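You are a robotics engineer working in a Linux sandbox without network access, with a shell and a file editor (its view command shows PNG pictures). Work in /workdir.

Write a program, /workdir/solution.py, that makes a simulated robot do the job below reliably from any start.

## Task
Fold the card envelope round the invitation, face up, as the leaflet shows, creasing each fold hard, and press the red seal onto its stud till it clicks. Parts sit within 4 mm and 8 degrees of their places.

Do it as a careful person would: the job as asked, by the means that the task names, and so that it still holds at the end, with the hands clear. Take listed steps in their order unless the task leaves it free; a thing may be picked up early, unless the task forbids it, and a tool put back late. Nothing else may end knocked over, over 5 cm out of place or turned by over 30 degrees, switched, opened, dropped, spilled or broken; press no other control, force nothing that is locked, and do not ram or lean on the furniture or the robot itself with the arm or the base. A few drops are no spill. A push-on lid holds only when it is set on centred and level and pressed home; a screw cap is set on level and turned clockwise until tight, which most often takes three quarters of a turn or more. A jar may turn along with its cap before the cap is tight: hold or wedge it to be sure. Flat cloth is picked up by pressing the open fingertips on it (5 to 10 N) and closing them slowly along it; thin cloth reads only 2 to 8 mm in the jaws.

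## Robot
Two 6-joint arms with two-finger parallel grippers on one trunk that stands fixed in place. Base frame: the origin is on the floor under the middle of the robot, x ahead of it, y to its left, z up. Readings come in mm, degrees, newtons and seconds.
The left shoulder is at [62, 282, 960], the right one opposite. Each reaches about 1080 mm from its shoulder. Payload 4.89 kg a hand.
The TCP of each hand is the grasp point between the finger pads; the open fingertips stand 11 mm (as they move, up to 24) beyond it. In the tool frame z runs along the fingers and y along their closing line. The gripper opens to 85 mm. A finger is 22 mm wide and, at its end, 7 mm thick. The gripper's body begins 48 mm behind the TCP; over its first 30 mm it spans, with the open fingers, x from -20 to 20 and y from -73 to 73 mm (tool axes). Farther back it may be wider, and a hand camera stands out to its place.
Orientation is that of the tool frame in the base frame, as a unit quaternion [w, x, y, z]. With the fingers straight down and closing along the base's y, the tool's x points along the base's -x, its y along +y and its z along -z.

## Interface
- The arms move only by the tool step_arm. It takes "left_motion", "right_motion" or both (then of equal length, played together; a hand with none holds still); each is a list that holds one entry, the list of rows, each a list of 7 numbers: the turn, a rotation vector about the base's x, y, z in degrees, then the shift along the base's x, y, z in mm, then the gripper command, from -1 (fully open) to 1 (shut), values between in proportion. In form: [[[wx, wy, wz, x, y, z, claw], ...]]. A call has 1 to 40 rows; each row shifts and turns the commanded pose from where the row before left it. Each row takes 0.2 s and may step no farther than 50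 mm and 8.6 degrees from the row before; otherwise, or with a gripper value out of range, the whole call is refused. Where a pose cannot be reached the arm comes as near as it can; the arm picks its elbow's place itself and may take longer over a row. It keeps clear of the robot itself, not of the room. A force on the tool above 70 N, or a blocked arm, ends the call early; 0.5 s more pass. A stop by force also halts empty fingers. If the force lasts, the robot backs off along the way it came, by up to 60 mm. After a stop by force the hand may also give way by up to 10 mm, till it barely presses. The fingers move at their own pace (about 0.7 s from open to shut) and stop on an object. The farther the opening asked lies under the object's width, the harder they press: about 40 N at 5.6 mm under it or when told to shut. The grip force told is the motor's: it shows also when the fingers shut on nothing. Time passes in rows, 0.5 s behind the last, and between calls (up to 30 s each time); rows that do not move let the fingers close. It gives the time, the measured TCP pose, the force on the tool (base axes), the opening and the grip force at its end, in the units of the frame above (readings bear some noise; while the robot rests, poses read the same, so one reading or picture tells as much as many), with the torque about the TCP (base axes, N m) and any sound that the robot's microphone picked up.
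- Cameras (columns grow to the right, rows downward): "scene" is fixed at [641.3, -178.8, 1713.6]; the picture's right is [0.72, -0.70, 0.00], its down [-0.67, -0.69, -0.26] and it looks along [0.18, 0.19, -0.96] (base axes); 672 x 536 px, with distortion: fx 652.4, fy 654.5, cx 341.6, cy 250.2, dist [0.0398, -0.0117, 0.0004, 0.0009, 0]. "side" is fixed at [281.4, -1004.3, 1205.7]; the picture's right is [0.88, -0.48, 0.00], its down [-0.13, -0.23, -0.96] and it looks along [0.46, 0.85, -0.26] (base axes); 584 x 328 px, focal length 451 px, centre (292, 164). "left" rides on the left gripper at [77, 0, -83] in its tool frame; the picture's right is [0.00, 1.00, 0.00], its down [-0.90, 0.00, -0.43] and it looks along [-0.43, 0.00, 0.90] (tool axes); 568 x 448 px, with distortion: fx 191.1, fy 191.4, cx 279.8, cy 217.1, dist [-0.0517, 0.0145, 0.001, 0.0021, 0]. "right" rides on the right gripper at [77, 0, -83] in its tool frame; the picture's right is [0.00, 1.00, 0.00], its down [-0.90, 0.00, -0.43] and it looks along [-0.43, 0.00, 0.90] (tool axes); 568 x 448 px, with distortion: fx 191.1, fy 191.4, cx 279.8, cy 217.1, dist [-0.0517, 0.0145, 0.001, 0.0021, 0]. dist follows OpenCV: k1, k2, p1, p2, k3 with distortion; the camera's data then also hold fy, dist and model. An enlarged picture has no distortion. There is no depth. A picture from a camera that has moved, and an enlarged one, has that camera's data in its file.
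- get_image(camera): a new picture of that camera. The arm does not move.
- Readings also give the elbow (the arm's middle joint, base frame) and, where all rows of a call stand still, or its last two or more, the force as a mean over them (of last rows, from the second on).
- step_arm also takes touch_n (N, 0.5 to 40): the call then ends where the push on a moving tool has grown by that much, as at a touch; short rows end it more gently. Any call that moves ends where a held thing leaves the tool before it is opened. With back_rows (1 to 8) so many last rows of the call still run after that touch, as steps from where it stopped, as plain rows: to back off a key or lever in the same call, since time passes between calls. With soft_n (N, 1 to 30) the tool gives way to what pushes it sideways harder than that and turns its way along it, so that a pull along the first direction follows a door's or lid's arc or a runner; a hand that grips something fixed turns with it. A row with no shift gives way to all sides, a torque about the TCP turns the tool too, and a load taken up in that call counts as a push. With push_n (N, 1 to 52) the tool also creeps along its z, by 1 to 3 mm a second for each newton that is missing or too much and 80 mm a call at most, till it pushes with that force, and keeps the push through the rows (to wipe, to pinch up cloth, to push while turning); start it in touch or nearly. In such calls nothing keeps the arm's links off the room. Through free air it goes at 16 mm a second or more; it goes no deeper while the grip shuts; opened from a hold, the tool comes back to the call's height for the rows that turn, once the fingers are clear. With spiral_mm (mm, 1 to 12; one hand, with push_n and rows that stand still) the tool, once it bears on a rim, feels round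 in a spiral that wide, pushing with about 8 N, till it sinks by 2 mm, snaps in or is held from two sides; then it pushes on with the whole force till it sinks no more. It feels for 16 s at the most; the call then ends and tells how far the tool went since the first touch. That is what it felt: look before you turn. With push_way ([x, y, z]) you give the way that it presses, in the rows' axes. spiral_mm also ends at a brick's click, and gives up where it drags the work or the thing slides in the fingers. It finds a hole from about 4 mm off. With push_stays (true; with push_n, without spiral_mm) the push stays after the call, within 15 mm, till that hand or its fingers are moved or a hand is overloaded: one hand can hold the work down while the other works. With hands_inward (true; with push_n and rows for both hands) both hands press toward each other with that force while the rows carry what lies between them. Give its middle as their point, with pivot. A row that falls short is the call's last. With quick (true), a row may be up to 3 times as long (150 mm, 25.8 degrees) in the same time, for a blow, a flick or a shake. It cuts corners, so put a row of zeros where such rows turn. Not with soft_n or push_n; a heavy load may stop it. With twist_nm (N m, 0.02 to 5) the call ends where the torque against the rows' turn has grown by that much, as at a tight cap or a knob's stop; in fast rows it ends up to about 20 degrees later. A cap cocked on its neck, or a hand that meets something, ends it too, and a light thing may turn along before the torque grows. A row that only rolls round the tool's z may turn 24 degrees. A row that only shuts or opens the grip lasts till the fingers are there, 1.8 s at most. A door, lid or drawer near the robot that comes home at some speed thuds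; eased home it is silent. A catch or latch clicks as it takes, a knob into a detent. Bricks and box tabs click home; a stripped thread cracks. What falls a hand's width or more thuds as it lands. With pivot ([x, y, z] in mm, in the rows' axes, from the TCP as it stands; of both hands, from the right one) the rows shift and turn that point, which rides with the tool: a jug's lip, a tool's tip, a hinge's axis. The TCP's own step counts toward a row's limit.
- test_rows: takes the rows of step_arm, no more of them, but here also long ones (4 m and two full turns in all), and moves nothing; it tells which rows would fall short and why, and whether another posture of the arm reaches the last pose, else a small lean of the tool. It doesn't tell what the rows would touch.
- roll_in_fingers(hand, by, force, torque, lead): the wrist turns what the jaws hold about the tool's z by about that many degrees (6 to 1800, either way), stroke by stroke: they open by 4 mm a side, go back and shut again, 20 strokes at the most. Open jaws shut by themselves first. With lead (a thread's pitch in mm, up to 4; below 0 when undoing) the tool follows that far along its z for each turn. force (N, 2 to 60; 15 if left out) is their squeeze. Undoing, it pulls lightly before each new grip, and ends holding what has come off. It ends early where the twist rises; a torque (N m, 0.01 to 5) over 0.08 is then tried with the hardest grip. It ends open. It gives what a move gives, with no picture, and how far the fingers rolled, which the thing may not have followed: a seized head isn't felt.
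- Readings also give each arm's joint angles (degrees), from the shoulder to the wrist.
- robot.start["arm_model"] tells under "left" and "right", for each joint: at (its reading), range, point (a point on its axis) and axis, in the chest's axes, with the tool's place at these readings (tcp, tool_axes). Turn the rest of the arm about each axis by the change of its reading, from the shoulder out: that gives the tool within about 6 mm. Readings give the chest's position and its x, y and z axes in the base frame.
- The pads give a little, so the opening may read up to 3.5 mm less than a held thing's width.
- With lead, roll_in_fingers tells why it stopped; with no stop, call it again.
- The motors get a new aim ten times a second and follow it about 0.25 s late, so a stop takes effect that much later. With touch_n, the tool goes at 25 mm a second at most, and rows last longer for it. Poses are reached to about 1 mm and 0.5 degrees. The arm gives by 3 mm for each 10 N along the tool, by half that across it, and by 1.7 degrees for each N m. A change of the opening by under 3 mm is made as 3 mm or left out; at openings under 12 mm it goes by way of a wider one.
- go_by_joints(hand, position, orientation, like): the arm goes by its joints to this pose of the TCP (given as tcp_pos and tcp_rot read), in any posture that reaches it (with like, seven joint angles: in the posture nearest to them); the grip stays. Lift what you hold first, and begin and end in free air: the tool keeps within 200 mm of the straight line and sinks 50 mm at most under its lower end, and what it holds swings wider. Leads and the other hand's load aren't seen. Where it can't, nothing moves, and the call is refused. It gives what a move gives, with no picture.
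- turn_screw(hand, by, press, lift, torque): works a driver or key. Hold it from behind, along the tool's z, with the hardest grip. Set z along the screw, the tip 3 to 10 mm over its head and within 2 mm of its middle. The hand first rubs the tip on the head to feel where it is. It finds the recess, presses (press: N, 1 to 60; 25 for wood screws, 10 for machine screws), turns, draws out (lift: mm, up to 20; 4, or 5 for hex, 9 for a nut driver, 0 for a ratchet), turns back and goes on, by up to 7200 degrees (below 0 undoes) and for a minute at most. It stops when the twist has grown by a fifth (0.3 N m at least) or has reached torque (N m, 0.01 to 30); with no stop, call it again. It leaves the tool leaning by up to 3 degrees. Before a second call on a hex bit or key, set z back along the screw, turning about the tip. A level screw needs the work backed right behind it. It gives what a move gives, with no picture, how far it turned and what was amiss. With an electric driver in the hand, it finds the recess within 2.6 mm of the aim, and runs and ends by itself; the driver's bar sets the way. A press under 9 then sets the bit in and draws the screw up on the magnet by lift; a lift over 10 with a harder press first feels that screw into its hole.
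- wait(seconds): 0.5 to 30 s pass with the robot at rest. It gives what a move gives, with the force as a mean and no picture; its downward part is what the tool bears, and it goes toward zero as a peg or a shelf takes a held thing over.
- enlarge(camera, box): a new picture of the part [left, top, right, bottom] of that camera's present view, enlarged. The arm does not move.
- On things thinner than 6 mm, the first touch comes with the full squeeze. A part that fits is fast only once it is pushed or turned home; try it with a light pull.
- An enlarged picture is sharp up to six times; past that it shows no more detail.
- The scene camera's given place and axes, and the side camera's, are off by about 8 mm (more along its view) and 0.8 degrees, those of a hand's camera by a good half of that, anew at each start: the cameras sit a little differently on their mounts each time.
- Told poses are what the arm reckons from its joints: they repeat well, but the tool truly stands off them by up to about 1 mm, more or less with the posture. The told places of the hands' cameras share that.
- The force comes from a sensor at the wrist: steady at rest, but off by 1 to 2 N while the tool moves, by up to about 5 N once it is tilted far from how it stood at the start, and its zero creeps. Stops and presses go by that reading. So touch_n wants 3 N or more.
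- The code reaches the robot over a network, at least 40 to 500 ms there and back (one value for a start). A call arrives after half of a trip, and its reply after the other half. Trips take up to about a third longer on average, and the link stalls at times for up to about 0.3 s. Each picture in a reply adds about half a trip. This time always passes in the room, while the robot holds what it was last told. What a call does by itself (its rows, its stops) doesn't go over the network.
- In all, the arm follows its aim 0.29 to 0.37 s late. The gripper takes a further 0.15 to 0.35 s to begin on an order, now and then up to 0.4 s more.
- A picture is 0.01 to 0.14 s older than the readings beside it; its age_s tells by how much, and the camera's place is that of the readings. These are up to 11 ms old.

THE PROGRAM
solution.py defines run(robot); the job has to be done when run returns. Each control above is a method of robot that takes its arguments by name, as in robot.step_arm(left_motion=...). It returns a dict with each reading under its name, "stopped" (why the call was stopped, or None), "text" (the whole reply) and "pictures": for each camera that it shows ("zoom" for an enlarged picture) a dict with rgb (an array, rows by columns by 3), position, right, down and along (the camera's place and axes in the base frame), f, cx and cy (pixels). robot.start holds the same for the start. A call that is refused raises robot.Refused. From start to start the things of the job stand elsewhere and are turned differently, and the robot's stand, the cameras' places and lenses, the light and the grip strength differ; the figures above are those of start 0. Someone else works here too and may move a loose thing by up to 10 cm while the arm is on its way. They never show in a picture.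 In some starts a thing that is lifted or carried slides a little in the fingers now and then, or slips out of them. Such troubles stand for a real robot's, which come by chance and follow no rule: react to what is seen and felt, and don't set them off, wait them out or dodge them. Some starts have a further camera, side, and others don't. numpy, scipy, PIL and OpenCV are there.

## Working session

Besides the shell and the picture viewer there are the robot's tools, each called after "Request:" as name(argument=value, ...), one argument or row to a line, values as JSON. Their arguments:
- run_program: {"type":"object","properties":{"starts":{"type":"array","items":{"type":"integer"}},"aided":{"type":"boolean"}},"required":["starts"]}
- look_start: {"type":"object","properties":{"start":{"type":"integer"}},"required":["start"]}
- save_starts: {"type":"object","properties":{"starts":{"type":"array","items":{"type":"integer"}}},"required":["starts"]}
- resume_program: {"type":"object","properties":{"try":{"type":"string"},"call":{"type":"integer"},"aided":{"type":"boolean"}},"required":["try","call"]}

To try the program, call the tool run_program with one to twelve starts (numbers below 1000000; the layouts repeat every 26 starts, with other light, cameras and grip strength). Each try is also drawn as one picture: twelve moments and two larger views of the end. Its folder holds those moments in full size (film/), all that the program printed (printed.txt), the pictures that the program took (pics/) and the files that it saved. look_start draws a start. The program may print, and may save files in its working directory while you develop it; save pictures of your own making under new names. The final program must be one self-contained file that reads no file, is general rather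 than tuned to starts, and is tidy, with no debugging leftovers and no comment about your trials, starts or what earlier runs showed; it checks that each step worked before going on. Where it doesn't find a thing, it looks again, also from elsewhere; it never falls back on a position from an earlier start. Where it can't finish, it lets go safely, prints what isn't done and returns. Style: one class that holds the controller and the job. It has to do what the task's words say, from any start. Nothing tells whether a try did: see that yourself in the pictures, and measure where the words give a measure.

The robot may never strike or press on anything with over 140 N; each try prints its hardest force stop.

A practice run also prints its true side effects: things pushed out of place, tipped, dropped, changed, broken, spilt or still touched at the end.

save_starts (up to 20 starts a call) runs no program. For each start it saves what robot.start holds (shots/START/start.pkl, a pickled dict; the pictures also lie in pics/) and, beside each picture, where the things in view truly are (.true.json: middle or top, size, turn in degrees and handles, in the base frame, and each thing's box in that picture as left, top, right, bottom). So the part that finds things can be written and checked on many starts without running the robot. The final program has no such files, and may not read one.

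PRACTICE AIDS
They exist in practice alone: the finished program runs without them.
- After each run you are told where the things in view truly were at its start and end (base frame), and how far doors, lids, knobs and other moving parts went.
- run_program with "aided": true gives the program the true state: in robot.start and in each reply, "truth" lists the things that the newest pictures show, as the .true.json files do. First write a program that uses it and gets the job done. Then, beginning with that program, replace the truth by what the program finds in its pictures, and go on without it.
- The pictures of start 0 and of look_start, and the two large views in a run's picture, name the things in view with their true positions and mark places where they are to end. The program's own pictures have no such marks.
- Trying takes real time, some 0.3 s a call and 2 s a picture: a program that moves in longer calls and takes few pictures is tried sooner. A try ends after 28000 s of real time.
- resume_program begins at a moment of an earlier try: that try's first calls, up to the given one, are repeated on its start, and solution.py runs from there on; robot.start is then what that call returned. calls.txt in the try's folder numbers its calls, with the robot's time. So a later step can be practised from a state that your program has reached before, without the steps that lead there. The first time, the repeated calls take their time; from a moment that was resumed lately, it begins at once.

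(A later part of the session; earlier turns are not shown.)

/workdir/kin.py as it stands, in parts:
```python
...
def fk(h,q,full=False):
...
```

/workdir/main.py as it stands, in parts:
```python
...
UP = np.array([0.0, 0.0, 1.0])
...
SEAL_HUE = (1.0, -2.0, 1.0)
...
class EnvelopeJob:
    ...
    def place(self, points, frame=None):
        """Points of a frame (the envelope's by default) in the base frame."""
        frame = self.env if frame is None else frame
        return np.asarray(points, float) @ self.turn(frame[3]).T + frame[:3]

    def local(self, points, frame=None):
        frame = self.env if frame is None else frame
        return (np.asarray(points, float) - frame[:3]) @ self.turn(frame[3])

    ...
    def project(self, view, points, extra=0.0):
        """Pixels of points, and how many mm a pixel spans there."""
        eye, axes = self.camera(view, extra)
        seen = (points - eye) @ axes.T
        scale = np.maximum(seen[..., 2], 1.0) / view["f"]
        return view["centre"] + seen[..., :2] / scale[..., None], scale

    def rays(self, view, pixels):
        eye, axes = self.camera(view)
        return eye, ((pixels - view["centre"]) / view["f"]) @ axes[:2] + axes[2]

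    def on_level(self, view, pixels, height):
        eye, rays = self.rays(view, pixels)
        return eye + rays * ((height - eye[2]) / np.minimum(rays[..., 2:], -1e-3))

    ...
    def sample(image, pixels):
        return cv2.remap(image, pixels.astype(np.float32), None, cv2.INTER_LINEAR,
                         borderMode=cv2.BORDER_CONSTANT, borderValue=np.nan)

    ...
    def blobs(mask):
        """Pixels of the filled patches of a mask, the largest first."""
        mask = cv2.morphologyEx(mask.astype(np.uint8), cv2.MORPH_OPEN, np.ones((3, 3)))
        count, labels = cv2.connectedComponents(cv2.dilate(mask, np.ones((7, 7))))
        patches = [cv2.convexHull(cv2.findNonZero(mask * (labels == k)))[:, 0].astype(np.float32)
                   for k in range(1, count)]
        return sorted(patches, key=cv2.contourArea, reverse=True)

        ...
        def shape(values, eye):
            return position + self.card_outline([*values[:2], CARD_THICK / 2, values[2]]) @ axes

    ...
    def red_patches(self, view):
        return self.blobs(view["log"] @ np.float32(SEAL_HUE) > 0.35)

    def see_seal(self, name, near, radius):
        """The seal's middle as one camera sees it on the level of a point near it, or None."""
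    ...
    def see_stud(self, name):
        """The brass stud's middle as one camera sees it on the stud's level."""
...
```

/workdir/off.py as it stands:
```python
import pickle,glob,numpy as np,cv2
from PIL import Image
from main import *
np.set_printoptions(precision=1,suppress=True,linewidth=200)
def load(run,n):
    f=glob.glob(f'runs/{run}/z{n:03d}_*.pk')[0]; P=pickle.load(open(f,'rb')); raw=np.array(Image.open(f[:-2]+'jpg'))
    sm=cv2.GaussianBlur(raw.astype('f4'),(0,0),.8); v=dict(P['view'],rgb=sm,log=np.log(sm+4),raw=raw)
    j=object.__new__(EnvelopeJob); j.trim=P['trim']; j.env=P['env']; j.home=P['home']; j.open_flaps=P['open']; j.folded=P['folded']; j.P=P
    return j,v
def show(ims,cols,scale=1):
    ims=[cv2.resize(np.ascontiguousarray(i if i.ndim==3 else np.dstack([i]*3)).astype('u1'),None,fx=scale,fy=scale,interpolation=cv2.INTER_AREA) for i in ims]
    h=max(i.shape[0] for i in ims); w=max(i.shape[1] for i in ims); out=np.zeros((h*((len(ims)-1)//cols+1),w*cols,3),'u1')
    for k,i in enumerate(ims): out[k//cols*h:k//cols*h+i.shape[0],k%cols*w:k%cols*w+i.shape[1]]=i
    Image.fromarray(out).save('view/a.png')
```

View /workdir/view/a.png

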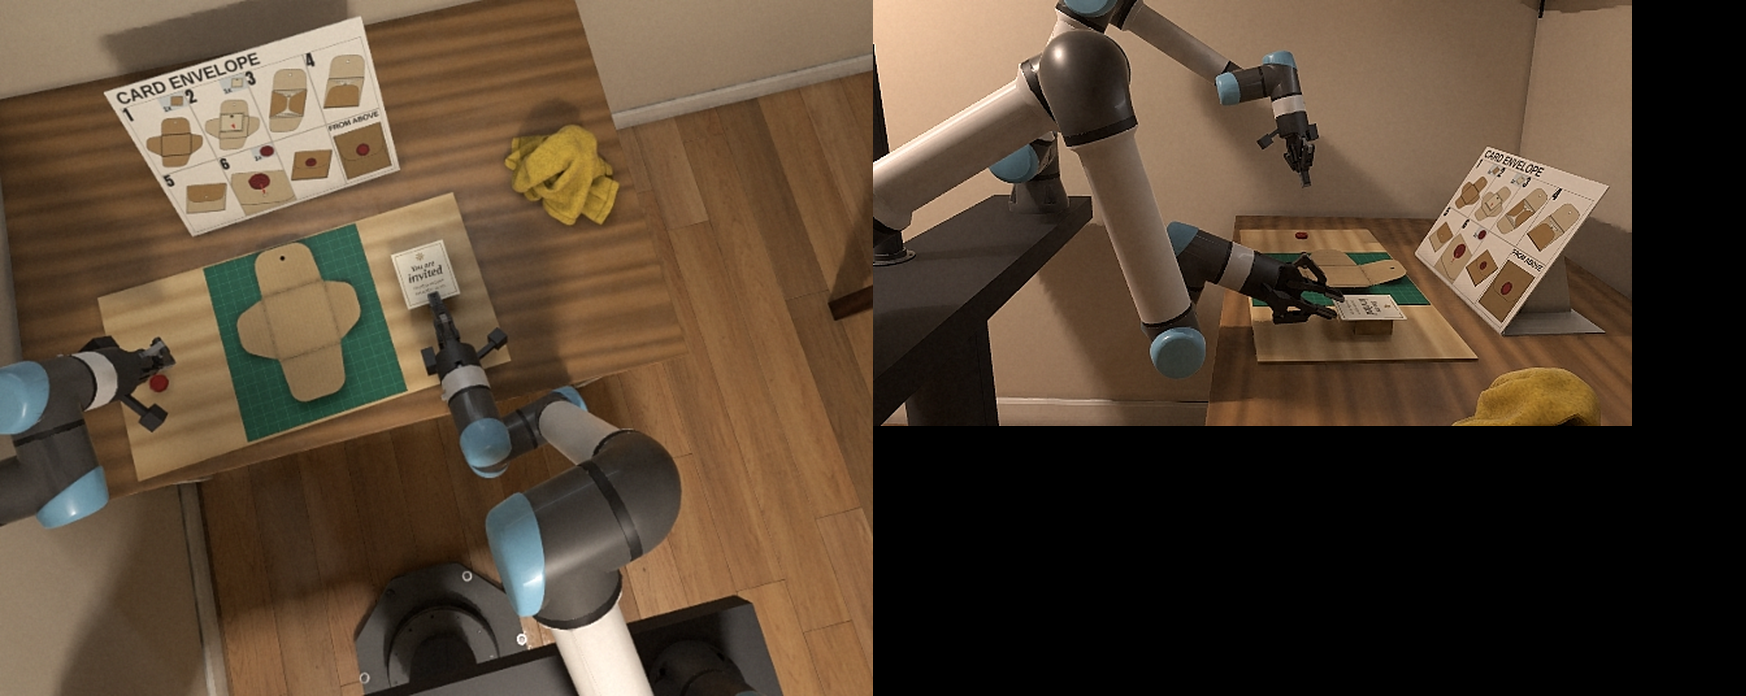

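```bash
cd /workdir; python3 - <<'E'
from off import *
import kin, json
j,v=load('023_start24',1)
j2,_=load('023_start24',17); j.trim=j2.trim
im=np.array(Image.open('runs/024_start24/my_scene.png'))
print(v['raw'].shape, im.shape)
show([v['raw']],1,1.0)
q=[11.6, 59.8, 0.0, 103.6, 230.9, 97.1, -87.2]
P,R,pts,ax=kin.fk('right',q,True); print(pts[4],ax[4]*100)
s=v['raw'].shape[1]/672
for px in ((685,357),(570,386),(440,415),(205,480)):
    print(j.on_level(v,np.array([px])/1.3*s,740.))
E
```

```text
(538, 672, 3) (536, 672, 3)
[ 528.1 -316.7  798.1] [ 20.1 -98.   -0. ]
[[ 582.  -595.9  740. ]]
[[ 580.9 -374.2  740. ]]
[[ 586.3 -130.6  740. ]]
[[574.2 300.6 740. ]]
```

```bash
cd /workdir; for s in 0 1 2 3 4 24; do echo "--- $s"; awk '/===== press the seal/{f=1} f' runs/023_start$s/log.txt | grep -v "hardest press" | grep -v "fit envelope" | cut -c1-170 | head -32; done
```

```text
--- 0
[215] ===== press the seal on t=379
[218] seal 65 scene [782.  216.8 753.6] true [782. 216. 753.] 0
[220] seal 66 left [781.7 216.  753.6] true [782. 216. 753.] 0
[222] seal 67 left [781.6 215.9 753.6] true [782. 216. 753.] 0
   >> [224] stopped in row 11 (left hand): the force on the tool changed by as much as was asked; the commanded pose now lies on the row's line, as far along as the tool 
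[224] left touch  tcp [-26.4 188.4  17. ] F [-0.5  0.4  1.4]
[226] seal 68 left [781.6 216.1 754.2] true [782. 216. 753.] 0
[228] left grip 0 32.8 39.9
[236] right push 12 tcp [ 43.8 -64.5  26.9] F [-2.1 -0.4 11.9]
[241] stud 75 [4.7 2.  9.5] [815.2  30.  759.6] true [816.   28.1 759.5]
[243] seal 77 left [815.6  27.  802.9] true [816.  29. 804.] 0
[243] held seal [  0.1  -1.1 -19.9]
[247] left push 5 tcp [ 4.4  3.4 35. ] F [-2.   0.8  6.4]
[248] left push 15 tcp [ 4.7  3.2 35. ] F [-4.7  2.1 16.1]
[249] left push 25 tcp [ 5.3  2.9 34.9] F [-7.2  3.1 25.1]
[250] left push 33 tcp [ 5.6  3.1 33.9] F [-6.1  3.8 32.1]
[251] left push 2 tcp [ 4.6  3.3 34. ] F [1.4 0.4 2.4]
[252] left grip 50 50.4 0.2
[256] left push 50 tcp [ 5.2  1.7 43.8] F [-10.2   5.   41.7]
[257] left push 50 tcp [ 6.   1.2 43.7] F [-10.5   4.5  50.2]
[261] !!!! the seal did not click
[263] ===== press the seal on t=457
[266] seal 78 scene [815.9  35.9 753.6] true [814.  33. 765.] 7
[268] seal 79 left [813.8  26.7 753.6] true [814.  33. 765.] 7
[270] seal 80 left [814.2  26.  753.6] true [814.  33. 765.] 7
   >> [272] stopped in row 7 (left hand): the force on the tool changed by as much as was asked; the commanded pose now lies on the row's line, as far along as the tool g
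[272] left touch  tcp [ 4.7 -2.2 27. ] F [-1.3  0.9  1.6]
[274] seal 81 left [813.8  31.6 764.2] true [814.  33. 765.] 7
[276] left grip 0 33.1 39.8
[284] right push 12 tcp [ 42.9 -64.8  26.9] F [-1.4 -0.7 11.3]
[289] stud 88 [4.9 1.9 9.5] [816.6  29.8 759.6] true [817.   28.  759.5]
[291] seal 90 left [816.8  29.  806.3] true [817.  30. 806.] 7
--- 1
[220] ===== press the seal on t=376
[223] seal 69 scene None true [770. 350. 753.] 0
[224] seal 70 left [770.7 351.7 754.1] true [770. 350. 753.] 0
[226] seal 71 left [769.4 350.1 754.1] true [770. 350. 753.] 0
[228] seal 72 left [769.6 349.9 754.1] true [770. 350. 753.] 0
   >> [230] stopped in row 12 (left hand): the force on the tool changed by as much as was asked; the commanded pose now lies on the row's line, as far along as the tool 
[230] left touch  tcp [-62.2 302.4  17.5] F [1.1 0.6 0.5]
[232] seal 73 left [769.8 349.7 755.2] true [770. 350. 753.] 0
[236] left grip 0 32.8 34.4
[244] right push 12 tcp [ 42.9 -65.4  24.2] F [ 0.4 -0.6 12.6]
[249] stud 80 [6.  2.3 9.5] [830.4  48.7 760.1] true [830.   46.9 759.5]
[251] seal 82 left [829.2  45.4 803.1] true [829.  47. 804.] 1
[251] held seal [ -0.3  -0.7 -20.9]
[256] left push 5 tcp [ 7.2  2.7 35.6] F [-0.4  0.9  7.7]
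[257] left push 15 tcp [ 7.6  2.5 35.5] F [-2.8  1.3 15.2]
[258] left push 25 tcp [ 7.6  2.7 35. ] F [-3.4  3.  25.8]
[259] left push 33 tcp [ 7.9  2.6 35. ] F [-3.3  1.6 32.2]
[260] left push 2 tcp [ 7.2  3.  35.1] F [ 3.2 -0.2  3. ]
[261] left grip 50 50.4 0.1
[265] left push 50 tcp [ 6.   2.2 44.1] F [-9.6  4.3 40.5]
[266] left push 50 tcp [ 7.2  1.8 44.1] F [-9.3  3.8 51.5]
[270] !!!! the seal did not click
[272] ===== press the seal on t=460
[275] seal 83 scene [834.   52.9 754.1] true [830.  52. 765.] 7
[277] seal 84 left [829.8  46.2 754.1] true [830.  52. 765.] 7
[279] seal 85 left [830.2  45.4 754.1] true [830.  52. 765.] 7
   >> [281] stopped in row 7 (left hand): the force on the tool changed by as much as was asked; the commanded pose now lies on the row's line, as far along as the tool g
[281] left touch  tcp [ 6.1 -0.7 27.2] F [-0.1  0.3  1.8]
[283] seal 86 left [831.   49.9 764.9] true [831.  52. 765.] 7
[287] left grip 0 32.8 34.0
[295] right push 12 tcp [ 42.9 -64.6  26. ] F [-0.7  0.7 13.2]
[300] stud 93 [6.  2.1 9.5] [831.8  49.2 760.1] true [831.   46.8 759.5]
--- 2
[215] ===== press the seal on t=398
[218] seal 65 scene None true [819. 406. 753.] 0
[219] seal 66 left [818.8 405.6 753.6] true [819. 406. 753.] 0
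[221] seal 67 left [818.7 404.6 753.6] true [819. 406. 753.] 0
[223] seal 68 left [818.4 404.7 753.6] true [819. 406. 753.] 0
   >> [225] stopped in row 11 (left hand): the force on the tool changed by as much as was asked; the commanded pose now lies on the row's line, as far along as the tool 
[225] left touch  tcp [-39.2 260.1  17.4] F [ 0.2 -0.5  0.9]
[227] seal 69 left [818.3 404.8 754.6] true [819. 406. 753.] 0
[231] left grip 0 32.4 38.6
[233] right FORCE  tcp [ 43.  -64.   81.6] F [ 2.8 -6.4  1.3]
[237] right FORCE  tcp [ 43.6 -64.6  51.7] F [ 2.9 -5.9  1.7]
[238] right FORCE  tcp [ 42.8 -64.   28. ] F [ 2.8 -5.8  1. ]
[239] right push 12 tcp [ 42.8 -64.5  27.1] F [ 1.  -5.4 12.5]
[244] stud 76 [5.1 0.9 9.5] [866.3 145.8 759.6] true [867.  146.1 759.5]
[246] seal 78 left [866.2 144.8 803.8] true [867. 147. 804.] 1
[246] held seal [  0.1   0.1 -20.2]
[248] left push 5 tcp [ 5.1  0.5 35. ] F [-0.1 -0.4  3.5]
[249] left push 15 tcp [ 5.7  0.5 34.9] F [-1.7 -2.4 15.4]
   >> [250] heard: snap
[250] left push 25 tcp [ 5.7  0.3 33.7] F [-6.1 -1.1 25.2]
[251] left push 2 tcp [ 5.3  0.5 33.7] F [ 2.2 -2.7  1.9]
[252] left grip 50 50.4 0.0
[255] right FORCE  tcp [ 41.7 -64.8  62.3] F [ 2.3 -5.3  1. ]
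[261] seal 81 left [867.1 146.  764.1] true [868. 147. 764.] 0
--- 3
[220] ===== press the seal on t=411
[223] seal 69 scene None true [859. 385. 753.] 0
[224] seal 70 left [859.1 386.3 755.1] true [859. 385. 753.] 0
[226] seal 71 left [859.6 385.4 755.1] true [859. 385. 753.] 0
[228] seal 72 left [859.3 385.  755.1] true [859. 385. 753.] 0
   >> [230] stopped in row 12 (left hand): the force on the tool changed by as much as was asked; the commanded pose now lies on the row's line, as far along as the tool 
[230] left touch  tcp [-12.2 301.7  17.3] F [-0.5  0.5  1.1]
[232] seal 73 left [859.4 385.2 756. ] true [859. 385. 753.] 0
[234] left grip 0 32.6 33.1
[242] right push 12 tcp [ 42.7 -64.9  25.4] F [-2.1 -2.5 10.7]
[247] stud 80 [6.6 1.9 9.5] [867.8  85.5 761.1] true [867.   82.8 759.5]
[249] seal 82 left [866.5  82.  803.3] true [866.  84. 803.] 0
[249] held seal [  0.4  -2.1 -21.3]
[254] left push 5 tcp [ 6.2  4.2 35.5] F [-1.1  1.1  5.4]
[255] left push 15 tcp [ 6.5  4.  35.5] F [-3.9  1.6 15.5]
[256] left push 25 tcp [ 6.9  4.3 34.9] F [-4.2  2.9 25.1]
[257] left push 33 tcp [ 7.3  4.  34.9] F [-6.3  4.  34. ]
[258] left push 2 tcp [ 7.   4.1 34.9] F [2.1 0.9 3.1]
[259] left grip 50 50.3 0.0
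[263] left push 50 tcp [ 7.2  1.1 44.3] F [-10.8   2.4  40. ]
[264] left push 50 tcp [ 8.2  0.8 44.1] F [-9.7  2.7 49.1]
[268] !!!! the seal did not click
[270] ===== press the seal on t=498
[273] seal 83 scene [871.5  89.1 755.1] true [868.  88. 765.] 7
[275] seal 84 left [868.7  82.5 755.1] true [868.  88. 765.] 7
[277] seal 85 left [868.7  81.  755.1] true [868.  88. 765.] 7
   >> [279] stopped in row 7 (left hand): the force on the tool changed by as much as was asked; the commanded pose now lies on the row's line, as far along as the tool g
[279] left touch  tcp [ 7.5 -2.8 27.3] F [-0.1  0.7  0.9]
[281] seal 86 left [869.4  86.8 766. ] true [869.  88. 765.] 7
[285] left grip 0 32.6 32.6
[293] right push 12 tcp [ 43.7 -64.4  25.2] F [-2.3 -2.7 10.8]
[298] stud 93 [6.6 2.2 9.5] [869.9  84.5 761.1] true [869.   81.7 759.5]
--- 4
[220] ===== press the seal on t=338
[223] seal 69 scene None true [810. 302. 753.] 0
[224] seal 70 left [810.  301.8 755. ] true [810. 302. 753.] 0
[226] seal 71 left [810.3 302.1 755. ] true [810. 302. 753.] 0
[228] seal 72 left [810.4 302.  755. ] true [810. 302. 753.] 0
   >> [230] stopped in row 12 (left hand): the force on the tool changed by as much as was asked; the commanded pose now lies on the row's line, as far along as the tool 
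[230] left touch  tcp [-23.7 280.6  17.4] F [-1.2  0.   1. ]
[232] seal 73 left [810.6 302.4 756. ] true [810. 302. 753.] 0
[235] left grip 0 32.6 32.4
[243] right push 12 tcp [ 42.6 -64.1  25.6] F [-0.3  0.  11.1]
[248] stud 80 [6.3 2.  9.5] [830.5  21.8 761. ] true [830.   20.8 759.5]
[250] seal 82 left [829.5  18.7 804.1] true [829.  21. 804.] 1
[250] held seal [  0.   -1.9 -20.6]
[255] left push 5 tcp [ 6.   3.9 35.2] F [-3.1  0.4  6.8]
[256] left push 15 tcp [ 6.3  3.6 35.2] F [-5.7  1.4 15.6]
[257] left push 25 tcp [ 6.5  3.4 35.2] F [-6.8  1.3 25.6]
[258] left push 33 tcp [ 6.8  3.1 34.9] F [-7.8  2.  32.1]
[259] left push 2 tcp [ 6.7  3.9 35.1] F [-1.4 -0.7  2.2]
[260] left grip 50 50.3 0.1
[264] left push 50 tcp [ 6.4  2.1 44.3] F [-11.7   5.   42.1]
[265] left push 50 tcp [ 7.2  1.7 44.5] F [-10.2   5.   48.9]
[269] !!!! the seal did not click
[271] ===== press the seal on t=410
[274] seal 83 scene [833.7  21.8 755. ] true [830.  25. 765.] 7
[276] seal 84 left [830.1  19.4 755. ] true [830.  25. 765.] 7
[278] seal 85 left [830.4  18.1 755. ] true [830.  25. 765.] 7
   >> [280] stopped in row 7 (left hand): the force on the tool changed by as much as was asked; the commanded pose now lies on the row's line, as far along as the tool g
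[280] left touch  tcp [ 6.1 -1.7 27.3] F [-1.4 -0.2  0.7]
[282] seal 86 left [831.2  23.3 765.9] true [831.  25. 765.] 7
[284] left grip 0 32.6 32.3
[292] right push 12 tcp [ 43.4 -65.1  25.6] F [-0.6  0.5 12. ]
[297] stud 93 [6.2 1.7 9.5] [832.6  20.8 761. ] true [832.   19.7 759.5]
--- 24
[237] ===== press the seal on t=414
[240] seal 71 scene [759.4 353.2 754. ] true [760. 352. 753.] 0
[242] seal 72 left [759.4 350.7 754. ] true [760. 352. 753.] 0
[244] seal 73 left [759.6 350.6 754. ] true [760. 352. 753.] 0
[246] left touch  tcp [-40.1 271.2  17.4] F [-0.2 -0.6  1.5]
[248] seal 74 left [759.6 350.6 755. ] true [760. 352. 753.] 0
[252] left grip 0 32.5 36.8
[254] right FORCE  tcp [ 42.5 -65.   81.2] F [-4.8 -0.6  2.2]
[260] right push 12 tcp [ 42.5 -64.3  26.9] F [-5.7 -0.3 12.5]
[265] stud 81 [5.8 0.5 9.5] [826.3  84.  760. ] true [826.   82.3 759.5]
[267] seal 83 left [825.9  83.  804.7] true [826.  85. 805.] 0
[267] held seal [  0.3  -0.4 -19.5]
[271] left push 5 tcp [ 6.1  0.6 34.5] F [-0.5 -0.1  5.5]
[272] left push 15 tcp [ 6.2  0.5 34.5] F [-3.3  0.7 14.8]
[273] left push 25 tcp [ 6.5  0.2 34.5] F [-3.4  1.3 23.3]
[274] left push 33 tcp [ 6.4  0.  34.6] F [-5.5  2.  32.2]
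[275] left push 2 tcp [ 5.6  0.3 34.6] F [ 0.8 -0.2  2.5]
[276] left grip 50 49.9 0.1
[280] left push 50 tcp [ 5.7 -0.5 44.2] F [-11.1   3.9  41.2]
[281] left push 50 tcp [ 6.5 -0.6 43.8] F [-10.7   2.1  49.7]
[285] !!!! the seal did not click
[287] ===== press the seal on t=494
[290] seal 84 scene [828.1  90.1 754. ] true [825.  87. 765.] 7
[292] seal 85 left [825.1  81.  754. ] true [825.  87. 765.] 7
[294] seal 86 left [825.7  79.9 754. ] true [825.  87. 765.] 7
[296] left touch  tcp [ 5.1 -3.2 27.2] F [-0.2 -0.3  1.3]
[298] seal 87 left [825.5  85.3 764.8] true [825.  87. 765.] 7
[300] left grip 0 32.9 37.0
[306] right FORCE  tcp [ 43.1 -64.5  51.1] F [-4.5 -0.1  2.4]
[308] right push 12 tcp [ 43.3 -64.7  26.8] F [-5.8 -0.1 12.8]
[313] stud 94 [6.1 0.6 9.5] [828.3  84.  760. ] true [828.   82.3 759.5]
[315] seal 96 left [827.7  83.7 806.7] true [827.  85. 806.] 8
```

```bash
cd /workdir; python3 - <<'E'
from off import *
ims=[]
for run,n in (('023_start0',75),('023_start2',76),('023_start3',80),('023_start24',81)):
    for k in range(3):
        j,v=load(run,n+k); ims.append(v['raw'])
show(ims,3,0.72)
E
```

```text
(no output)
```

View /workdir/view/a.png

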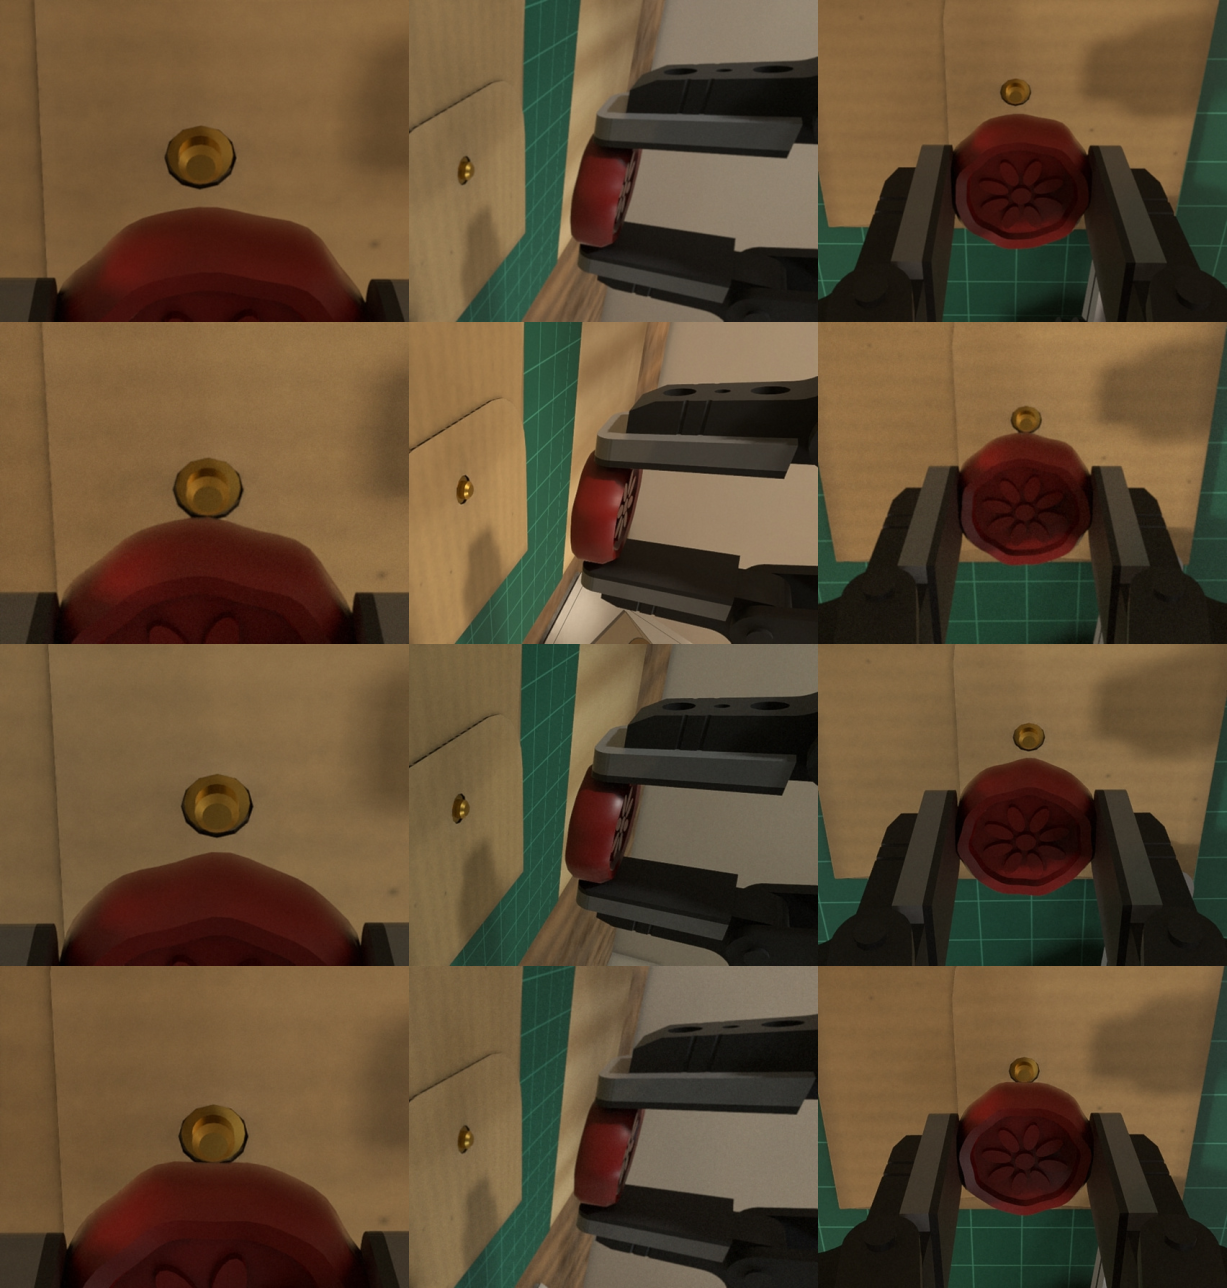

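```bash
cd /workdir; grep -A1 -H "heard: snap" runs/*/log.txt | cut -c1-150; python3 - <<'E'
from off import *
import re
np.set_printoptions(precision=2)
for run in sorted(glob.glob('runs/02[23]_*')):
    run=run[5:]
    for n in re.findall(r'\] stud (\d+)',open(f'runs/{run}/log.txt').read()):
        n=int(n)
        j,v=load(run,n); j.look=lambda *a,v=v:v
        import main
        main.STUD=(5,0,8.0); st=j.see_stud('left')
        j,vr=load(run,n+1); tcp=j.P['poses']['left'][0]; middle=tcp-18.4*UP
        hull=j.red_patches(vr)[0]; eye,rays=j.rays(vr,hull)
        pts=eye+rays*(np.linalg.norm((middle-eye)[:2])-15)/np.linalg.norm(rays[:,:2],axis=1,keepdims=True)
        middle[2]=pts[:,2].min()+5.5
        j,vl=load(run,n+2); j.look=lambda *a,v=vl:v
        m=j.see_seal('left',middle,45)
        T=j.P['T']; te=np.r_[T['card envelope']['centre'],T['card envelope']['yaw']+90]; ts=np.array(T['red seal']['centre'])
        print(run,n,'stud',j.local(st)[:2],'err',(st-j.place((5,0,7),te)),'held',m-tcp,'err',m-ts,'tilt',T['red seal']['tilt'],'eye',j.local(eye).round())
E
```

```text
runs/023_start0/log.txt:   >> [346] heard: snap
runs/023_start0/log.txt-[346] left push 25 tcp [ 5.9 -0.7 30.1] F [-3.1  0.8 24.5]
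--
runs/023_start1/log.txt:   >> [362] heard: snap
runs/023_start1/log.txt-[362] left push 50 tcp [ 6.8  2.3 42.1] F [-9.5  4.2 37.2]
--
runs/023_start2/log.txt:   >> [250] heard: snap
runs/023_start2/log.txt-[250] left push 25 tcp [ 5.7  0.3 33.7] F [-6.1 -1.1 25.2]
--
runs/023_start24/log.txt:   >> [322] heard: snap | hardest press of base, trunk or arm so far: 79 N | stops so far: 1
runs/023_start24/log.txt-[322] left push 25 tcp [ 6.5 -0.7 30.5] F [-4.5  1.9 23.8]
--
runs/023_start4/log.txt:   >> [306] heard: snap
runs/023_start4/log.txt-[306] left push 33 tcp [ 8.1  1.2 30.4] F [-5.6  1.5 33.1]
023_start0 75 stud [4.69 1.28] err [-0.74  1.13  0.1 ] held [  0.12   0.3  -18.29] err [-0.38 -0.6   0.51] tilt 0 eye [ -47. -111.   73.]
023_start0 88 stud [4.91 1.21] err [-0.38  1.09  0.1 ] held [  0.23   2.14 -15.87] err [-0.17  0.04  1.63] tilt 7 eye [ -48. -111.   73.]
023_start0 101 stud [4.84 1.35] err [-0.99  0.64  0.1 ] held [ -0.04   3.34 -14.86] err [-0.94  0.54  1.74] tilt 7 eye [ -48. -111.   73.]
023_start1 80 stud [5.98 1.55] err [0.35 1.03 0.6 ] held [ -0.25   0.42 -19.29] err [ 0.25 -0.48  0.71] tilt 1 eye [ -43. -110.   67.]
023_start1 93 stud [5.93 1.36] err [0.71 1.63 0.6 ] held [ -0.23   2.43 -16.09] err [0.67 0.73 1.81] tilt 8 eye [ -42. -107.   70.]
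023_start1 106 stud [6.18 1.13] err [0.7  1.09 0.6 ] held [  0.2    1.73 -15.31] err [0.5  0.33 1.49] tilt 8 eye [ -42. -108.   70.]
023_start2 76 stud [5.06 0.22] err [-0.68 -1.    0.1 ] held [  0.06   1.12 -18.64] err [-0.84 -1.18  1.36] tilt 1 eye [ -51. -112.   76.]
023_start24 81 stud [ 5.85 -0.23] err [-0.61  0.97  0.5 ] held [  0.14   0.73 -17.85] err [-0.26 -0.87  1.35] tilt 0 eye [ -42. -106.   70.]
023_start24 94 stud [ 6.1  -0.14] err [0.41 0.9  0.5 ] held [  0.12   1.31 -15.73] err [ 0.62 -0.39  1.97] tilt 8 eye [ -42. -106.   69.]
023_start3 80 stud [6.64 1.13] err [0.81 1.92 1.6 ] held [  0.38  -0.95 -19.84] err [ 0.48 -0.85  1.76] tilt 0 eye [ -53. -117.   76.]
023_start3 93 stud [6.65 1.39] err [0.91 1.99 1.6 ] held [  0.44   1.96 -15.73] err [1.44 0.96 2.97] tilt 7 eye [ -53. -117.   76.]
023_start3 106 stud [6.68 1.34] err [1.26 1.29 1.6 ] held [  0.32   2.   -14.9 ] err [0.92 0.2  3.1 ] tilt 7 eye [ -53. -117.   76.]
023_start4 80 stud [6.36 1.31] err [0.47 0.3  1.5 ] held [  0.08  -1.01 -19.3 ] err [ 0.58 -1.41  1.4 ] tilt 1 eye [ -42. -107.   71.]
023_start4 93 stud [6.23 1.01] err [0.6  0.36 1.5 ] held [  0.06   0.85 -16.28] err [ 0.86 -0.05  2.72] tilt 8 eye [ -41. -108.   72.]
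```

```bash
cd /workdir; cat > v30.py <<'E'
from off import *
import re
np.set_printoptions(precision=2)
ims=[]
def hole(j,v,z):
    line=np.arange(-10,10.1,0.1); grid=j.place(np.stack([*np.meshgrid(line,line),np.zeros((len(line),)*2)],-1)+(5,0,z))
    px=j.project(v,grid)[0]; L=j.sample(v['log'],px); d=L-np.median(L,(0,1))
    m=((d[...,1]-d[...,2])>0.3)|(d[...,0]<-0.4)
    m&=(d@np.float32(SEAL_HUE))<0.4
    h=j.blobs(m)[0]; mm=np.zeros(m.shape,'u1'); cv2.fillConvexPoly(mm,np.int32(h),1)
    im=j.sample(v['rgb'],px).clip(0,255).astype('u1').copy(); cv2.polylines(im,[np.int32(h)],True,(0,255,0)); ims.append(im)
    return j.local(grid[mm>0].mean(0)), np.ptp(h,axis=0)*.1
for run in sorted(glob.glob('runs/02[23]_*')):
    run=run[5:]
    for n in re.findall(r'\] stud (\d+)',open(f'runs/{run}/log.txt').read())[:1]:
        n=int(n)
        j,v=load(run,n); a=hole(j,v,8)
        j,vr=load(run,n+1); b=hole(j,vr,8)
        f=sorted(glob.glob(f'runs/{run}/z*.pk'))[-1]; T=pickle.load(open(f,'rb'))['T']; te=np.r_[T['card envelope']['centre'],T['card envelope']['yaw']+90]
        print(run,a,b,'final seal',j.local(T['red seal']['centre'],te),T['red seal']['tilt'])
show(ims,4,1.5)
E
python3 v30.py
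```

```text
023_start0 (array([4.74, 0.96, 8.  ]), array([9.7, 9.7], dtype=float32)) (array([5.86, 0.24, 8.  ]), array([ 9.2, 10.7], dtype=float32)) final seal [ 5.    0.17 13.  ] 0
023_start1 (array([5.97, 1.18, 8.  ]), array([9.8, 9.7], dtype=float32)) (array([4.92, 0.04, 8.  ]), array([ 9.1, 11.2], dtype=float32)) final seal [ 4.99  0.35 13.  ] 0
023_start2 (array([ 3.86, -1.73,  8.  ]), array([13.8, 12.1], dtype=float32)) (array([6.39, 1.77, 8.  ]), array([ 9.5, 11. ], dtype=float32)) final seal [ 5.   -0.09 13.  ] 0
023_start24 (array([ 5.93, -0.56,  8.  ]), array([9.8, 9.2], dtype=float32)) (array([5.78, 0.76, 8.  ]), array([ 9.3, 11.1], dtype=float32)) final seal [ 4.99 -0.26 13.  ] 0
023_start3 (array([6.68, 0.75, 8.  ]), array([9.8, 9.7], dtype=float32)) (array([ 5.14, -0.39,  8.  ]), array([ 9.5, 11.1], dtype=float32)) final seal [ 3.85  2.27 56.  ] 7
023_start4 (array([6.39, 0.96, 8.  ]), array([9.8, 9.8], dtype=float32)) (array([ 5.4 , -0.58,  8.  ]), array([ 9.5, 11.1], dtype=float32)) final seal [ 4.99  0.35 13.  ] 0
```

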